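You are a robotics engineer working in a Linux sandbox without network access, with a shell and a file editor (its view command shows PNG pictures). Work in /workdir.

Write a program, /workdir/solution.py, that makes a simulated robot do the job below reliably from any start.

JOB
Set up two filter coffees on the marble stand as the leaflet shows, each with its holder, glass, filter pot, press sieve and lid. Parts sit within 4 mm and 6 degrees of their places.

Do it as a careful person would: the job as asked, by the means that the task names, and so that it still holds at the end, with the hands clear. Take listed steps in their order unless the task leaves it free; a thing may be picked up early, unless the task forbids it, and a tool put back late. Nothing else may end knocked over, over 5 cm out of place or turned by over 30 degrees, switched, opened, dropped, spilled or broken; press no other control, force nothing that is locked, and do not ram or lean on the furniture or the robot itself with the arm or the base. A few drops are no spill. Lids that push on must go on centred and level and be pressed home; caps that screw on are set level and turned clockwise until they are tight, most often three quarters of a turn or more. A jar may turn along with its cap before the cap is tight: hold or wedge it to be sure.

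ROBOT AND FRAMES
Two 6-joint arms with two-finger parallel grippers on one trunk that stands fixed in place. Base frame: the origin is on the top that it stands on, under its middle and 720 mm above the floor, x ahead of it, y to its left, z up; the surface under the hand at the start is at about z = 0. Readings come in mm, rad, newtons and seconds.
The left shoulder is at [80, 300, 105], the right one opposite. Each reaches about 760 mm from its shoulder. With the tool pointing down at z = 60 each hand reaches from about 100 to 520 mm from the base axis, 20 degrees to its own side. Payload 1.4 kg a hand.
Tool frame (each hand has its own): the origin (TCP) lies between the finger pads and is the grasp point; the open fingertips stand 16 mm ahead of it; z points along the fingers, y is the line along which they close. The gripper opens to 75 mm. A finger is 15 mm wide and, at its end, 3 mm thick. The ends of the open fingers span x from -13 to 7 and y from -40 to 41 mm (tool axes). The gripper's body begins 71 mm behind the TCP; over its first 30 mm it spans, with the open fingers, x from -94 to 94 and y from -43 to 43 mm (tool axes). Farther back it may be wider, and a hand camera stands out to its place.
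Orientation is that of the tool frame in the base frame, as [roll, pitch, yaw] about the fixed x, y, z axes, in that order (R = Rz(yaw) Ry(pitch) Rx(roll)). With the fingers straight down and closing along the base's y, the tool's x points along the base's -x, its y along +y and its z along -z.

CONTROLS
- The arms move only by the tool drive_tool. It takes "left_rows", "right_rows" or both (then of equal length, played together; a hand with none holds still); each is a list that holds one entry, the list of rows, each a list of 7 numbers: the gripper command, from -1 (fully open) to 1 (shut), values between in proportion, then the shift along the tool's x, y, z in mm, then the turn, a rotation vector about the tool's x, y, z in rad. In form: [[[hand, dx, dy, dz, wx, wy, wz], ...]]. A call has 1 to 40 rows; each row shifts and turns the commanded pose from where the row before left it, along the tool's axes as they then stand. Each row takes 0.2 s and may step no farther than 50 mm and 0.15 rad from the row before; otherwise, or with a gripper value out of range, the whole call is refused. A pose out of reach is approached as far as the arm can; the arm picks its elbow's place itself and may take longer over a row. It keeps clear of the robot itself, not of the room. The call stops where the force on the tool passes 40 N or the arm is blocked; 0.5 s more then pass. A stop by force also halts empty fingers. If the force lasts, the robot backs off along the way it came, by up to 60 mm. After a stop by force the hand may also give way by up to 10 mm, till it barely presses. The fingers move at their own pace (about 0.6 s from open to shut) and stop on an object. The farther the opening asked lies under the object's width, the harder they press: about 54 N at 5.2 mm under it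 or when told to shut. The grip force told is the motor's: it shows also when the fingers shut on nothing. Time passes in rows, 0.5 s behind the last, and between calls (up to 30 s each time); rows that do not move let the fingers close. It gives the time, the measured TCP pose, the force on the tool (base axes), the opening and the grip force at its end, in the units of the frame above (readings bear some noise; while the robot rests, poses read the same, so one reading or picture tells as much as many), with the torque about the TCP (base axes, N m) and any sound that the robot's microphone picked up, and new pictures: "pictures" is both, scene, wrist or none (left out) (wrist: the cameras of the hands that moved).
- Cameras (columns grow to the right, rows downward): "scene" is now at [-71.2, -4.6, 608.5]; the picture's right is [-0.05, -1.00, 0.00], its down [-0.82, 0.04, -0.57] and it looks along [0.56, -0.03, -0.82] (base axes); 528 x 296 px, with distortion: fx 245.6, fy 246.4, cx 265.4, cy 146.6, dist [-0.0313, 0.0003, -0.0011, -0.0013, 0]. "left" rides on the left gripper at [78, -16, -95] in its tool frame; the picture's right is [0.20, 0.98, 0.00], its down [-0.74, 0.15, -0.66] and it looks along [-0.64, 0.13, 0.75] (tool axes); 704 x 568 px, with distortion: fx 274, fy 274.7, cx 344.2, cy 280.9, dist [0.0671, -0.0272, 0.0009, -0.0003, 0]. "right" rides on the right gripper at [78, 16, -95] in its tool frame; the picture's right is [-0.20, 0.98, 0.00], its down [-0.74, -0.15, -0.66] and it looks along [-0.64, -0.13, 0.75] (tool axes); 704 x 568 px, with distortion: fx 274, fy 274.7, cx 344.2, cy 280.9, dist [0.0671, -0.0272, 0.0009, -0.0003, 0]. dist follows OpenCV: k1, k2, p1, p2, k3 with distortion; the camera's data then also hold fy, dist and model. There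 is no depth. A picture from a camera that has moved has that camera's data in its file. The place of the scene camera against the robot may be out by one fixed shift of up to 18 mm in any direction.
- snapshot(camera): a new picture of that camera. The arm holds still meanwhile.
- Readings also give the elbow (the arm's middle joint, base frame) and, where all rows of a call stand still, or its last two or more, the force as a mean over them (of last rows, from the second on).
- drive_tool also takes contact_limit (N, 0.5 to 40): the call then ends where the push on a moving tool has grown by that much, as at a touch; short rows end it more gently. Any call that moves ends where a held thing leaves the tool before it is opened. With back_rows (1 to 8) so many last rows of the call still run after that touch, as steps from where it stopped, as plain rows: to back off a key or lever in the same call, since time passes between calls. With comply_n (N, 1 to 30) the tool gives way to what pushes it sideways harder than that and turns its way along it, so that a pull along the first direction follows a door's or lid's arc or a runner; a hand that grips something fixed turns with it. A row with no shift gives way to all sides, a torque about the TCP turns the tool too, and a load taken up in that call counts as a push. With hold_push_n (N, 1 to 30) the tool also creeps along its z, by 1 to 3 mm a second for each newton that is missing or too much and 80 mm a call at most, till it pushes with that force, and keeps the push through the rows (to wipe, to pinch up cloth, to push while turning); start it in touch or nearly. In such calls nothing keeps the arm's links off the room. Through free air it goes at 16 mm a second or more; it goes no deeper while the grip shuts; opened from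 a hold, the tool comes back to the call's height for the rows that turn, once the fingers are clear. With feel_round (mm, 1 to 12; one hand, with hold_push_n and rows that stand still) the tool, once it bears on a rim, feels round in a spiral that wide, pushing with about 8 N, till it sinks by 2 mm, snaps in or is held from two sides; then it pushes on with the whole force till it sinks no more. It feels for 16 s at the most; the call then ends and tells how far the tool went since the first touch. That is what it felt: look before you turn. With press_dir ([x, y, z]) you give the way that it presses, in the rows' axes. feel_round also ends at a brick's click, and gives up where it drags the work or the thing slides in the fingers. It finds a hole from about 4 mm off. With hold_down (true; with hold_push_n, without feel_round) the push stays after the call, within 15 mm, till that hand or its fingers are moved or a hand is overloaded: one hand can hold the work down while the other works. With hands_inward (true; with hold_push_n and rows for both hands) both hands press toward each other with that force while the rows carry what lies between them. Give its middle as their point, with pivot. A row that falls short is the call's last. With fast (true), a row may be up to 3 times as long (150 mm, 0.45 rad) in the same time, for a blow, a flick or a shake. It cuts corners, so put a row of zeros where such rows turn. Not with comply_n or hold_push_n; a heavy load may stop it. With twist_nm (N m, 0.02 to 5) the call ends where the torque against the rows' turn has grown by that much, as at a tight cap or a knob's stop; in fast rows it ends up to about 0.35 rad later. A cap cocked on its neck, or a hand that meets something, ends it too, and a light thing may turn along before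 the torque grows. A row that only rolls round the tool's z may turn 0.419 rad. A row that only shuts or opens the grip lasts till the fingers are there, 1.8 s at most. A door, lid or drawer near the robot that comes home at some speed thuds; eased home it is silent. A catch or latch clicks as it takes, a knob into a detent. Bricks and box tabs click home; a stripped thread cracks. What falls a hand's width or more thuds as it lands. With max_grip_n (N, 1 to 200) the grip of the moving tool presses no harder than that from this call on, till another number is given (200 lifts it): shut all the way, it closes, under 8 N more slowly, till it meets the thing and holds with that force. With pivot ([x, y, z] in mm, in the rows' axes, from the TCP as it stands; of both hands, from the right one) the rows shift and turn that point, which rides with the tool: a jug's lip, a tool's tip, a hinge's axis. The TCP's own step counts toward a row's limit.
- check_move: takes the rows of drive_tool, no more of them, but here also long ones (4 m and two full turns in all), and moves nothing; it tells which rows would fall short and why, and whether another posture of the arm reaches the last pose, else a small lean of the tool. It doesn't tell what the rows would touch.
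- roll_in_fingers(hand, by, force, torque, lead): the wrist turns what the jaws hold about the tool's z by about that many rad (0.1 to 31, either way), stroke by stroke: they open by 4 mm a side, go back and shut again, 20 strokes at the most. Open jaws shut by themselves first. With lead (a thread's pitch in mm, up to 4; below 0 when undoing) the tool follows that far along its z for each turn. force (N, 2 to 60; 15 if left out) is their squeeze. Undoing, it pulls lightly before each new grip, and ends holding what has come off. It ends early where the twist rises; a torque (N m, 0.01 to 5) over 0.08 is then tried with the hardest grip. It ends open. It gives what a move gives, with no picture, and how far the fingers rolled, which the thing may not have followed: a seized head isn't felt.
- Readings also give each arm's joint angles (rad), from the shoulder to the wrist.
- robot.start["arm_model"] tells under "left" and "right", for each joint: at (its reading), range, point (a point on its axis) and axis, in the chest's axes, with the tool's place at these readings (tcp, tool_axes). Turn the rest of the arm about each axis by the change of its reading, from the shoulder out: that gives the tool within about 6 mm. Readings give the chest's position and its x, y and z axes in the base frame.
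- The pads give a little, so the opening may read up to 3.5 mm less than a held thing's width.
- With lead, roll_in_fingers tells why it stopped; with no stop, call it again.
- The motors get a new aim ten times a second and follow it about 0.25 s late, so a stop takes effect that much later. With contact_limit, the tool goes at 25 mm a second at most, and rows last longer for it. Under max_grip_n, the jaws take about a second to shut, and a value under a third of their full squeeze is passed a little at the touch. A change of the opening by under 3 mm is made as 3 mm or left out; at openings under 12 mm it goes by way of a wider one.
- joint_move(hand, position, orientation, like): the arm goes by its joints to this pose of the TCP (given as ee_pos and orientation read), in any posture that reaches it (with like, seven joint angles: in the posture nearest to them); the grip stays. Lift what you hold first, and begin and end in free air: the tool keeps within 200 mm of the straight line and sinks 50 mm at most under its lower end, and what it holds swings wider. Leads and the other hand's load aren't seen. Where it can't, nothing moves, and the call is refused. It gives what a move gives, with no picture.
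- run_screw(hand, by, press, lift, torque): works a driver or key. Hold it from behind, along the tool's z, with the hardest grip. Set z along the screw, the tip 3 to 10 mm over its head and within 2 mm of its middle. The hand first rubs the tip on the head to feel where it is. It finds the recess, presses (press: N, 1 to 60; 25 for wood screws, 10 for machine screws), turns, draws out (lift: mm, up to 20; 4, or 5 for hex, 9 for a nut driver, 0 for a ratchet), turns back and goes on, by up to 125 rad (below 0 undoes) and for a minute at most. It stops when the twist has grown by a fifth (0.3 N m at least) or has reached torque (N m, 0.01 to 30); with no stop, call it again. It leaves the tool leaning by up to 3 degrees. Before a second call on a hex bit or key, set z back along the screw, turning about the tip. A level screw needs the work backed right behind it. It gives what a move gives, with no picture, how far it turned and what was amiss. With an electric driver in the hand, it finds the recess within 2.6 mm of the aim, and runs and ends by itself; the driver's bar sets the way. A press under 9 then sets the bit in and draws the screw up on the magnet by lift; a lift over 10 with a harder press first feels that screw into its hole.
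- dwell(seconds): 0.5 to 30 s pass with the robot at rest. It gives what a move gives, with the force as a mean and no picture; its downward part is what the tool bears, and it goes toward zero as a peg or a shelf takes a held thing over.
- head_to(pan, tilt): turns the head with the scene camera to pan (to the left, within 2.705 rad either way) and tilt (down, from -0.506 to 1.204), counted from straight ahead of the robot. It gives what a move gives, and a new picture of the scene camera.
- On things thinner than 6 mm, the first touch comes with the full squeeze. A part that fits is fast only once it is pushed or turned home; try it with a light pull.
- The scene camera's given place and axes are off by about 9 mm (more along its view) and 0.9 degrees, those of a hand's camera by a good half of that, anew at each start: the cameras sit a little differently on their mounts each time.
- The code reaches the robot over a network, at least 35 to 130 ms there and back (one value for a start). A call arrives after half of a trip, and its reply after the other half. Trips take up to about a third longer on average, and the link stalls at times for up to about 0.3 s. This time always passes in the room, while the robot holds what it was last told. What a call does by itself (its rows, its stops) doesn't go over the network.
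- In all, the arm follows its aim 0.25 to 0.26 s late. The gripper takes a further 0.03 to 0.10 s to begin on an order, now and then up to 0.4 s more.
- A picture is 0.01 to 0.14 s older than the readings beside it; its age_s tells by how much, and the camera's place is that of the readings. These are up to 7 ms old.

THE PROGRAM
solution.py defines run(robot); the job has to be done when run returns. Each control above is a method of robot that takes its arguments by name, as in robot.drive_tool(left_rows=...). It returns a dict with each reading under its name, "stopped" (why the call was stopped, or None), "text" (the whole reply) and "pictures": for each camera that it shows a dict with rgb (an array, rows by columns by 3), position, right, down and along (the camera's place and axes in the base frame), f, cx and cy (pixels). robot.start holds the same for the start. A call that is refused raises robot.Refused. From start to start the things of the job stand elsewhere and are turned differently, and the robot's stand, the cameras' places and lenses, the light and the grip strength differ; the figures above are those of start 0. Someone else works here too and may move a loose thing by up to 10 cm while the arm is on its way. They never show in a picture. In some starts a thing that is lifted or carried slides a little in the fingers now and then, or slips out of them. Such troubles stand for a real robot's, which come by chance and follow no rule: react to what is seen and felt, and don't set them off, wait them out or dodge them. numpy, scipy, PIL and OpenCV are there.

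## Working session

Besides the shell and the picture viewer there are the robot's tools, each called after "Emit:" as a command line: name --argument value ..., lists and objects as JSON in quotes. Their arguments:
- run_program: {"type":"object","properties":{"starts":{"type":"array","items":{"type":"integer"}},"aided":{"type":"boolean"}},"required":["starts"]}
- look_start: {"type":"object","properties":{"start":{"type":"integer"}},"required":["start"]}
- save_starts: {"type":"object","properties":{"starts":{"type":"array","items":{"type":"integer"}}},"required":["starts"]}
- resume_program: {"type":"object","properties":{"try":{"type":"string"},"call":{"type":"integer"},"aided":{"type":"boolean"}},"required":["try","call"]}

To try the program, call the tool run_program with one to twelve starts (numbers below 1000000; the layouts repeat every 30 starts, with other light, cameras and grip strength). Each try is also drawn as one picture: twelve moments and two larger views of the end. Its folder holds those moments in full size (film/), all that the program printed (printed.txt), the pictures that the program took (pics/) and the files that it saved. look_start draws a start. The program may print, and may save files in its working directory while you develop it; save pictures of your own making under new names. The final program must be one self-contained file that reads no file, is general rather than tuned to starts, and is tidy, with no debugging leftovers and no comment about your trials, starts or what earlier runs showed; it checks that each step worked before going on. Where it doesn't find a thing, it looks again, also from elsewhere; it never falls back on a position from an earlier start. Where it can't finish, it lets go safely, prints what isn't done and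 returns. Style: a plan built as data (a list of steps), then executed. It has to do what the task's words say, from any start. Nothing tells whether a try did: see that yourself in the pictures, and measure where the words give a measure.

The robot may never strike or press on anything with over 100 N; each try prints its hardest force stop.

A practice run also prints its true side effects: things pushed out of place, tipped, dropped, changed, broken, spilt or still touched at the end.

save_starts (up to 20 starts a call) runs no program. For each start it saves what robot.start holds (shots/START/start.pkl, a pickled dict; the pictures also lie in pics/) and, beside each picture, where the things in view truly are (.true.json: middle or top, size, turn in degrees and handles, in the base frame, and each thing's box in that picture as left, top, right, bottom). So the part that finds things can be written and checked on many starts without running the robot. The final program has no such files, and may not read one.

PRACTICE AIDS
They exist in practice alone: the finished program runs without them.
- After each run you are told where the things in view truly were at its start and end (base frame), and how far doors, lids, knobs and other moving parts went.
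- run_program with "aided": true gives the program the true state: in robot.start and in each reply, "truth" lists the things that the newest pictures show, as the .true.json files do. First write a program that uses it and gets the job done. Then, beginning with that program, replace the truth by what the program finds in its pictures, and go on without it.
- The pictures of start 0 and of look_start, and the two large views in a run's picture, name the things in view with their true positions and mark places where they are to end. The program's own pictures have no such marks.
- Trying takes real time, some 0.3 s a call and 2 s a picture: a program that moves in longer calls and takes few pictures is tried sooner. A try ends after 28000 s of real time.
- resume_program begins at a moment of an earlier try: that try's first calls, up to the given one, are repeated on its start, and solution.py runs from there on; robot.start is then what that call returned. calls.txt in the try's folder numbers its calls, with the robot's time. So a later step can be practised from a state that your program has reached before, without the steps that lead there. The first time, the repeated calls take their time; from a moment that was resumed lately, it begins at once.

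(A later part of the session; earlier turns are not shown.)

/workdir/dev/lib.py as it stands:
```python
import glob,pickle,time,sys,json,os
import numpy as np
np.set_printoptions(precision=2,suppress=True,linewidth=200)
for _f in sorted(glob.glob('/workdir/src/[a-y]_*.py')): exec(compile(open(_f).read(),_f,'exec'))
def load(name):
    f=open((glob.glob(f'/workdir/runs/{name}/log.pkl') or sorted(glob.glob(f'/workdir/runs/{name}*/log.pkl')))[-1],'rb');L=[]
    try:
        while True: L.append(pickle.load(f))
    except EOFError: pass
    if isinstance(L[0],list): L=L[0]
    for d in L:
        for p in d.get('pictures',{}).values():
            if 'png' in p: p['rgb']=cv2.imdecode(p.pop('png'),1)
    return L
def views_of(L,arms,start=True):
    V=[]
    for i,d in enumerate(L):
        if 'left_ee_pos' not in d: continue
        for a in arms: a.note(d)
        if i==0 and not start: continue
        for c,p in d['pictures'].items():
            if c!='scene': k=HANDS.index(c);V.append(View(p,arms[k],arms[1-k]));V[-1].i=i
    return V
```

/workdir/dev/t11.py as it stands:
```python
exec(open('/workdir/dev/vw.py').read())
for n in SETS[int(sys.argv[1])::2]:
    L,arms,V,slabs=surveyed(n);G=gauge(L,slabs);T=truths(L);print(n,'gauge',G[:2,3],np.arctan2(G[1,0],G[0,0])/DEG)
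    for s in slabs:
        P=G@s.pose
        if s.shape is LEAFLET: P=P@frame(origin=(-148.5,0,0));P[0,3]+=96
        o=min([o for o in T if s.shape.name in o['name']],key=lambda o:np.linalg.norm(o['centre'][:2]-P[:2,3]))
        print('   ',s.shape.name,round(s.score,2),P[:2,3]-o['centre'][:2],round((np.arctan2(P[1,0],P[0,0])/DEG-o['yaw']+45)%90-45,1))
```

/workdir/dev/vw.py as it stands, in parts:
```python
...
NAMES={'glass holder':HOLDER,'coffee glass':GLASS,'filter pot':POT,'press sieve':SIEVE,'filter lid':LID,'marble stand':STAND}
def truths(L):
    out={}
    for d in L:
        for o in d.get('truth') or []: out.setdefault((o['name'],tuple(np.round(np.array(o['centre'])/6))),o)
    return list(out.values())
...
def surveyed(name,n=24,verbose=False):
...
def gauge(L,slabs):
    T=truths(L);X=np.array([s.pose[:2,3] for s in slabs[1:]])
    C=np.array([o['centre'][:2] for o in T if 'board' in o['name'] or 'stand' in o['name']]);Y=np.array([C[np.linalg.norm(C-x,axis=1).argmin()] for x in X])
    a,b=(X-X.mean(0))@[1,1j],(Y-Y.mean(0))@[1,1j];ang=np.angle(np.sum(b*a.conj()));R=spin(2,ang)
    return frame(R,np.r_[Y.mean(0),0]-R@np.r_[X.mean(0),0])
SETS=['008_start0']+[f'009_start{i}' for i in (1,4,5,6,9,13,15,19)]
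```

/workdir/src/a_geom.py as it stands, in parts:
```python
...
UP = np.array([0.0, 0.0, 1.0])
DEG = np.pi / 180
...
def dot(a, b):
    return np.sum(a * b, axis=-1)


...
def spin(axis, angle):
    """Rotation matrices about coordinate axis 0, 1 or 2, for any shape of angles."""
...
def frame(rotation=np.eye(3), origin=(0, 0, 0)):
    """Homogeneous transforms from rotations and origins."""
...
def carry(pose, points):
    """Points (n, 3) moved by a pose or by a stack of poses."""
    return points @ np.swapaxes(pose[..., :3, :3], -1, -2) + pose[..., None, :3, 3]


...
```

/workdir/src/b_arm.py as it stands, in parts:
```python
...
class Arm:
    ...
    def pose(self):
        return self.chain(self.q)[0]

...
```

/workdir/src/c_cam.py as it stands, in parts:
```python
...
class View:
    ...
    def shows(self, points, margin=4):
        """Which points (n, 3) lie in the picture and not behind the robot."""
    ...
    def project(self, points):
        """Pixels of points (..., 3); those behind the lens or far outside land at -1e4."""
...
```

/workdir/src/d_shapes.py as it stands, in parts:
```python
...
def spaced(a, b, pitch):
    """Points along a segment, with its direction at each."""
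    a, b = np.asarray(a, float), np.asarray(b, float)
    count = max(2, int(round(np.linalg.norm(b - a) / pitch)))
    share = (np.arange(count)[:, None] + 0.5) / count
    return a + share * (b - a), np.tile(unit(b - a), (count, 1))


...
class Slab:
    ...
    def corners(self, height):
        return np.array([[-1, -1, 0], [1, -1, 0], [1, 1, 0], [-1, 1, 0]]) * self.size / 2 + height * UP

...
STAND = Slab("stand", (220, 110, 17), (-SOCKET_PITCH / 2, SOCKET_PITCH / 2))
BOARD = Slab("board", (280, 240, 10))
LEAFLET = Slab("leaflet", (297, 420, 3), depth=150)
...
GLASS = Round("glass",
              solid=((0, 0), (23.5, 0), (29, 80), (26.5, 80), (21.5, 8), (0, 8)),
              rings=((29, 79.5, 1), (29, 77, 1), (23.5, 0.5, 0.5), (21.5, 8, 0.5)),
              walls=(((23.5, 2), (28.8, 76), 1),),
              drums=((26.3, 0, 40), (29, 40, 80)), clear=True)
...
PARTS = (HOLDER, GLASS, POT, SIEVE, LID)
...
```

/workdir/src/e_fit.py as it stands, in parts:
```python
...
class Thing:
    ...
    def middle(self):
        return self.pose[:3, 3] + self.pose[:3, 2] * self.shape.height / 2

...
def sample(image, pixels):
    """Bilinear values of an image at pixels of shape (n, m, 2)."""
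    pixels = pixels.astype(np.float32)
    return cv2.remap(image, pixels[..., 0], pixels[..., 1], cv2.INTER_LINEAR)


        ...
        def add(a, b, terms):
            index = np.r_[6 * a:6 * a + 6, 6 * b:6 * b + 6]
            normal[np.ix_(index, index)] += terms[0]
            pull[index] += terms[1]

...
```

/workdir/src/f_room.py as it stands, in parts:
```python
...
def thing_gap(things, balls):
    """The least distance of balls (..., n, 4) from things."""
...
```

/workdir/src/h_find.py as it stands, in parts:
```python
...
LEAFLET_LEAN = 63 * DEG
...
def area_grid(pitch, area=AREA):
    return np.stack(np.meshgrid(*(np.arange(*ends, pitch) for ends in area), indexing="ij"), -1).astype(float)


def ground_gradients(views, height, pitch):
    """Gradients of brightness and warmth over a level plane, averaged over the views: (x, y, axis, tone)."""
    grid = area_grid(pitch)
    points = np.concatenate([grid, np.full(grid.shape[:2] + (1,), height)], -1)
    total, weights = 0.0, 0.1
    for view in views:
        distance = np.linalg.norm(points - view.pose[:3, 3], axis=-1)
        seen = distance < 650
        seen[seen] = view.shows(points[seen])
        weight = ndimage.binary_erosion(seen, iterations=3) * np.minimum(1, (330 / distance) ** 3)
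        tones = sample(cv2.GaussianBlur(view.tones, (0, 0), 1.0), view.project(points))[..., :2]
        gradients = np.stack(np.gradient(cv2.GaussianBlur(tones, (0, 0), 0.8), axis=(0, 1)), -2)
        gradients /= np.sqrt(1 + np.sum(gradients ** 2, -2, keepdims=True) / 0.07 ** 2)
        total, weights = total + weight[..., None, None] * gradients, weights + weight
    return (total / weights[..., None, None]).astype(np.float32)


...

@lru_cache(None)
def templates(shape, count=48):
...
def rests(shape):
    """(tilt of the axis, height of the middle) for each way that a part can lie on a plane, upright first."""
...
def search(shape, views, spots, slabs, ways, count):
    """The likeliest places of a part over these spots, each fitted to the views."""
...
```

View /workdir/v/a.png

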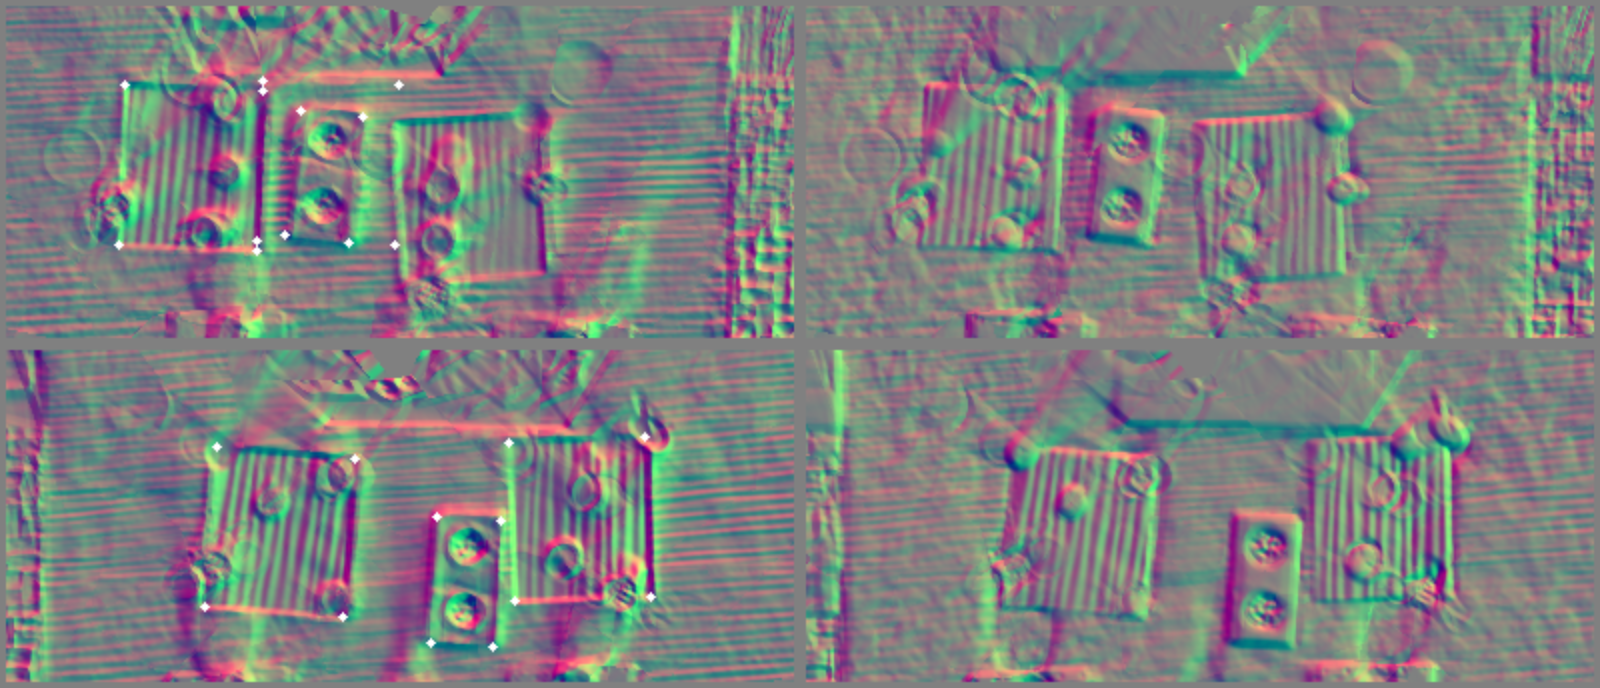

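```bash
cd /workdir && python - <<'EOF'
s=open('src/h_find.py').read()
i=s.index('def ground_gradients');j=s.index('@lru_cache')
s=s[:i]+'''def ground_gradients(views, height, tone, pitch):
    """The gradient (x, y, 2) of a mix of the tones over a level plane, averaged over the views."""
    grid = area_grid(pitch)
    points = np.concatenate([grid, np.full(grid.shape[:2] + (1,), height)], -1)
    total, weights = 0.0, 0.1
    for view in views:
        distance = np.linalg.norm(points - view.pose[:3, 3], axis=-1)
        seen = distance < 600
        seen[seen] = view.shows(points[seen])
        weight = ndimage.binary_erosion(seen, iterations=3) * np.minimum(1, (330 / distance) ** 3)
        mix = sample(cv2.GaussianBlur(view.tones @ np.float32(tone), (0, 0), 1.0), view.project(points))
        gradient = np.stack(np.gradient(cv2.GaussianBlur(mix, (0, 0), 0.8)), -1)
        gradient /= np.sqrt(1 + dot(gradient, gradient)[..., None] / 0.15 ** 2)
        total, weights = total + weight[..., None] * gradient, weights + weight
    return (total / weights[..., None]).astype(np.float32)


def find_outlines(views, corners, height, tone, yaws, count=1, taken=(), pitch=4.0):
    """Poses of a level outline, clear of things already taken, inside which that mix of tones rises most."""
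    gradients, grid = ground_gradients(views, height, tone, pitch), area_grid(pitch)
    room = thing_gap(taken, np.concatenate([grid, np.broadcast_to((5, 0), grid.shape)], -1)[..., None, :])
    gradients[room < 8] = 0
    sides = [spaced(a, b, pitch / 2) for a, b in zip(corners, corners[1:])]
    points, inward = np.vstack([s[0] for s in sides]), np.cross(UP, np.vstack([s[1] for s in sides]))
    distances = np.linalg.norm(points, axis=1)
    half, fits, poses = int(distances.max() / pitch) + 2, [], []
    for yaw in yaws:
        kernel = np.zeros((2 * half + 1, 2 * half + 1, 2), np.float32)
        cells = np.round(points @ spin(2, yaw).T / pitch).astype(int) + half
        np.add.at(kernel, (cells[:, 0], cells[:, 1]), (inward @ spin(2, yaw).T)[:, :2])
        fits.append(sum(cv2.filter2D(gradients[..., axis], -1, kernel[..., axis], borderType=cv2.BORDER_CONSTANT)
                        for axis in (0, 1)))
    fits = np.array(fits) * (room > 0.7 * distances.min())
    for _ in range(count):
        k, i, j = np.unravel_index(fits.argmax(), fits.shape)
        poses.append(frame(spin(2, yaws[k]), [*grid[i, j], 0]))
        fits[:, np.linalg.norm(grid - grid[i, j], axis=-1) < 1.9 * distances.min()] = 0
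    return poses


def find_slabs(views):
    """The leaflet, the stand and the two boards: all paler or darker than the table, and less warm."""
    half = LEAFLET.size[1] / 2
    foot, = find_outlines(views, [(0, half, 0), (0, -half, 0)], 3, (1, -1, 0), np.arange(-30, 31) * DEG)
    slabs = [Thing(LEAFLET, foot @ frame(spin(1, -LEAFLET_LEAN)) @ frame(origin=(LEAFLET.size[0] / 2, 0, 0)))]
    for shape, tone, count in ((STAND, (-1, -1, 0), 1), (BOARD, (1, -0.5, 0), 2)):
        poses = find_outlines(views, shape.corners(0)[[0, 1, 2, 3, 0]], shape.height, tone,
                              np.arange(0, 180, 2) * DEG, count, slabs)
        slabs += [Thing(shape, pose) for pose in poses]
    return slabs


'''+s[j:]
open('src/h_find.py','w').write(s)
EOF
rm -f runs/*/cal.pkl
export OMP_NUM_THREADS=1; python dev/t11.py 0 > /tmp/o0 2>&1 & export OMP_NUM_THREADS=1; python dev/t11.py 1 > /tmp/o1; wait; cat /tmp/o0 /tmp/o1 | tr -s ' ' | tr '\n' ' ' | sed 's/times/\ntimes/g'
cat > dev/t13.py <<'EOF'
exec(open('/workdir/dev/vw.py').read())
print([[(round(a/DEG),round(b,1)) for a,b in rests(s)] for s in PARTS])
for n in SETS[int(sys.argv[1]):int(sys.argv[2])]:
    L,arms,V,slabs=surveyed(n);G=gauge(L,slabs);T=truths(L);print(n)
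    spots=area_grid(4,((100,620),(-640,640))).reshape(-1,2)
    spots=spots[thing_gap(slabs[:2],np.c_[spots,0*spots[:,0]+8,0*spots[:,0]][:,None])>15]
    for sh in PARTS:
        t=time.time();F=search(sh,V,spots,slabs[2:],rests(sh)[:1+(sh is GLASS)],6);t=time.time()-t
        out=[]
        for f in F:
            c=carry(G,f.middle[None])[0];o=min([o for o in T if o['name'] in NAMES],key=lambda o:np.linalg.norm(o['centre']-c));d=np.linalg.norm(o['centre']-c)
            out.append(f"{f.rough:.2f}/{f.score:.2f}"+(f"[OK {d:.0f} t{f.tilt/DEG:.0f}/{o['tilt']}]" if NAMES[o['name']] is sh and d<15 else f"({o['name'].split()[1][:3]} {d:.0f})"))
        print(f'  {sh.name:7}{t:.0f}s',' '.join(out))
EOF
python dev/t13.py 0 2 > /tmp/o0 2>&1 & python dev/t13.py 2 4; wait; cat /tmp/o0
```

```text
times [4.04 1.42 5.25 3.31] 008_start0 gauge [5.5 1.27] -0.7546249093226634  leaflet 0.0 [3.82 4.38] 1.2  stand 0.88 [-0.07 0.83] 0.3  board 0.68 [ 0.14 -1.39] -0.6  board 0.59 [-0.07 0.56] 0.1 
times [3.73 1.31 4.89 3.35] 009_start4 gauge [-0.61 4.14] -0.5938737042501725  leaflet 0.0 [1.07 0.66] 0.4  stand 0.88 [ 0.05 -0.13] 0.2  board 0.72 [-0.04 -1.29] 0.2  board 0.67 [-0. 1.42] -0.1 
times [3.15 1.34 4.77 3.31] 009_start6 gauge [-0.37 3.55] -1.5720059528255232  leaflet 0.0 [-4.54 -2.79] -0.6  stand 0.87 [-0.03 0.29] 0.0  board 0.63 [0.01 0.79] 0.2  board 0.67 [ 0.02 -1.08] -0.1 
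times [3.31 1.5 4.68 3.25] 009_start13 gauge [ 5.85 -0.14] 0.21050289069468614  leaflet 0.0 [ 0.76 -4.41] 0.2  stand 0.9 [-0.27 -0.02] -0.0  board 0.67 [0.14 1.42] 0.3  board 0.64 [ 0.14 -1.4 ] 0.4 
times [3.24 1.4 4.79 3.29] 009_start19 gauge [-3.03 9.63] -1.4536889808407012  leaflet 0.0 [-2.55 13.18] 0.5  stand 0.77 [0.2 1.23] 0.4  board 0.58 [-0.04 -1.73] -0.3  board 0.51 [-0.16 0.5 ] -0.1 
times [3.86 1.56 5.24 3.44] 009_start1 gauge [10.1 -0.57] 0.9999101997758219  leaflet 0.0 [-6.12 -2.64] -0.0  stand 0.85 [-0.02 0.28] -0.2  board 0.74 [0.02 1.13] 0.2  board 0.71 [-0. -1.41] -0.3 
times [4.04 1.39 4.85 3.39] 009_start5 gauge [ 4.45 -0.78] -0.17702554834227338  leaflet 0.0 [-1.26 1.63] -0.2  stand 0.87 [0.1 0.23] 0.5  board 0.7 [-0.09 1.09] 0.3  board 0.73 [-0. -1.32] 0.0 
times [3.16 1.46 4.89 3.45] 009_start9 gauge [ 8.86 -1.46] 0.9926410577040643  leaflet 0.0 [-2.28 1.43] -0.0  stand 0.88 [ 0.14 -0.44] 0.4  board 0.69 [-0.14 -2.08] -0.0  board 0.64 [0. 2.52] 0.0 
times [3.17 1.66 4.87 3.41] 009_start15 gauge [ 6.56 -6.37] 1.173913257674502  leaflet 0.0 [-1.27 0.26] 1.2  stand 0.91 [-0.5 0.82] 0.5  board 0.66 [0.2 1.24] 0.0  board 0.6 [ 0.31 -2.06] -0.5 [[(0, np.float64(19.0)), (90, np.float64(29.0)), (180, np.float64(19.0))], [(0, np.float64(40.0)), (86, np.float64(26.2)), (180, np.float64(40.0))], [(0, np.float64(29.0)), (44, np.float64(37.5)), (95, np.float64(30.6)), (180, np.float64(29.0))], [(0, np.float64(16.9)), (121, np.float64(14.0)), (180, np.float64(16.9))], [(0, np.float64(15.8)), (135, np.float64(16.3)), (180, np.float64(15.8))]]
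009_start4
  holder 4s 0.37/0.81[OK 12 t13/12] 0.31/0.76[OK 10 t1/0] 0.14/0.39(pot 6) 0.14/0.32(pot 24) 0.13/0.29(pot 72) 0.13/0.29(gla 34)
  glass  33s 0.32/0.65[OK 2 t0/0] 0.24/0.56[OK 3 t85/86] 0.20/0.48(gla 78) 0.15/0.31(gla 31) 0.14/0.33(pot 17) 0.14/0.28(hol 39)
  pot    2s 0.36/0.77[OK 1 t0/0] 0.36/0.85[OK 2 t1/0] 0.18/0.61[OK 9 t1/0] 0.15/0.36(hol 31) 0.14/0.32(gla 67) 0.13/0.31(hol 11)
  sieve  2s 0.33/0.67[OK 2 t0/0] 0.31/0.67[OK 2 t18/18] 0.21/0.63(lid 1) 0.20/0.57(lid 3) 0.16/0.52(pot 111) 0.14/0.38(hol 16)
  lid    2s 0.42/0.79[OK 1 t0/0] 0.41/0.73[OK 2 t1/0] 0.17/0.41(sie 7) 0.16/0.43(pot 15) 0.16/0.42(hol 17) 0.15/0.35(hol 37)
009_start5
  holder 4s 0.38/0.74[OK 12 t13/12] 0.35/0.73[OK 12 t16/13] 0.14/0.25(pot 83) 0.13/0.44(pot 4) 0.13/0.28(pot 67) 0.13/0.27(lid 22)
  glass  33s 0.23/0.54[OK 3 t86/86] 0.18/0.51[OK 2 t86/86] 0.17/0.42(hol 30) 0.14/0.30(gla 72) 0.13/0.27(pot 61) 0.13/0.34(hol 21)
  pot    2s 0.35/0.83[OK 1 t1/0] 0.28/0.63[OK 2 t19/18] 0.14/0.32(lid 14) 0.12/0.32(lid 16) 0.12/0.46[OK 12 t19/18] 0.12/0.32(pot 115)
  sieve  2s 0.35/0.70[OK 1 t1/0] 0.29/0.62[OK 1 t1/0] 0.22/0.56(lid 4) 0.17/0.54(lid 4) 0.15/0.38(hol 17) 0.14/0.42(hol 17)
  lid    2s 0.39/0.83[OK 1 t0/0] 0.38/0.77[OK 1 t18/18] 0.16/0.29(hol 25) 0.16/0.38(pot 13) 0.16/0.34(hol 24) 0.14/0.36(hol 15)
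[[(0, np.float64(19.0)), (90, np.float64(29.0)), (180, np.float64(19.0))], [(0, np.float64(40.0)), (86, np.float64(26.2)), (180, np.float64(40.0))], [(0, np.float64(29.0)), (44, np.float64(37.5)), (95, np.float64(30.6)), (180, np.float64(29.0))], [(0, np.float64(16.9)), (121, np.float64(14.0)), (180, np.float64(16.9))], [(0, np.float64(15.8)), (135, np.float64(16.3)), (180, np.float64(15.8))]]
008_start0
  holder 4s 0.42/0.72[OK 12 t2/0] 0.31/0.73[OK 10 t15/14] 0.14/0.23(lid 64) 0.14/0.41(pot 6) 0.14/0.26(lid 125) 0.13/0.34(hol 351)
  glass  32s 0.26/0.55[OK 2 t0/0] 0.18/0.29(hol 359) 0.17/0.51[OK 2 t1/0] 0.17/0.29(hol 284) 0.16/0.33(hol 41) 0.16/0.29(hol 339)
  pot    2s 0.35/0.80[OK 1 t20/20] 0.31/0.74[OK 1 t1/0] 0.14/0.34(lid 15) 0.13/0.27(hol 318) 0.12/0.25(hol 331) 0.11/0.30(hol 321)
  sieve  2s 0.35/0.67[OK 2 t1/0] 0.30/0.65[OK 2 t1/0] 0.27/0.56(lid 3) 0.22/0.55(lid 1) 0.17/0.45(pot 14) 0.14/0.36(pot 22)
  lid    2s 0.36/0.80[OK 1 t16/16] 0.27/0.73[OK 1 t1/0] 0.20/0.50(pot 13) 0.16/0.40(sie 4) 0.14/0.39(hol 17) 0.14/0.37(sie 4)
009_start1
  holder 4s 0.36/0.78[OK 11 t2/0] 0.36/0.77[OK 13 t1/0] 0.18/0.44(pot 18) 0.16/0.32(lid 40) 0.16/0.39(pot 18) 0.13/0.31(lid 25)
  glass  33s 0.29/0.65[OK 2 t0/0] 0.23/0.58[OK 2 t86/86] 0.16/0.34(gla 70) 0.15/0.32(gla 84) 0.15/0.35(hol 46) 0.15/0.30(hol 35)
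  pot    2s 0.36/0.82[OK 1 t17/17] 0.33/0.85[OK 1 t1/0] 0.16/0.38(lid 15) 0.14/0.39(lid 14) 0.13/0.35(hol 11) 0.11/0.41(sie 153)
  sieve  2s 0.31/0.65[OK 2 t0/0] 0.26/0.72[OK 1 t0/0] 0.26/0.58(lid 3) 0.21/0.56(lid 3) 0.16/0.37(hol 13) 0.13/0.32(hol 19)
  lid    2s 0.42/0.80[OK 2 t1/0] 0.37/0.85[OK 1 t1/0] 0.16/0.40(pot 12) 0.15/0.36(pot 15) 0.14/0.34(hol 14) 0.14/0.39(sie 5)
```

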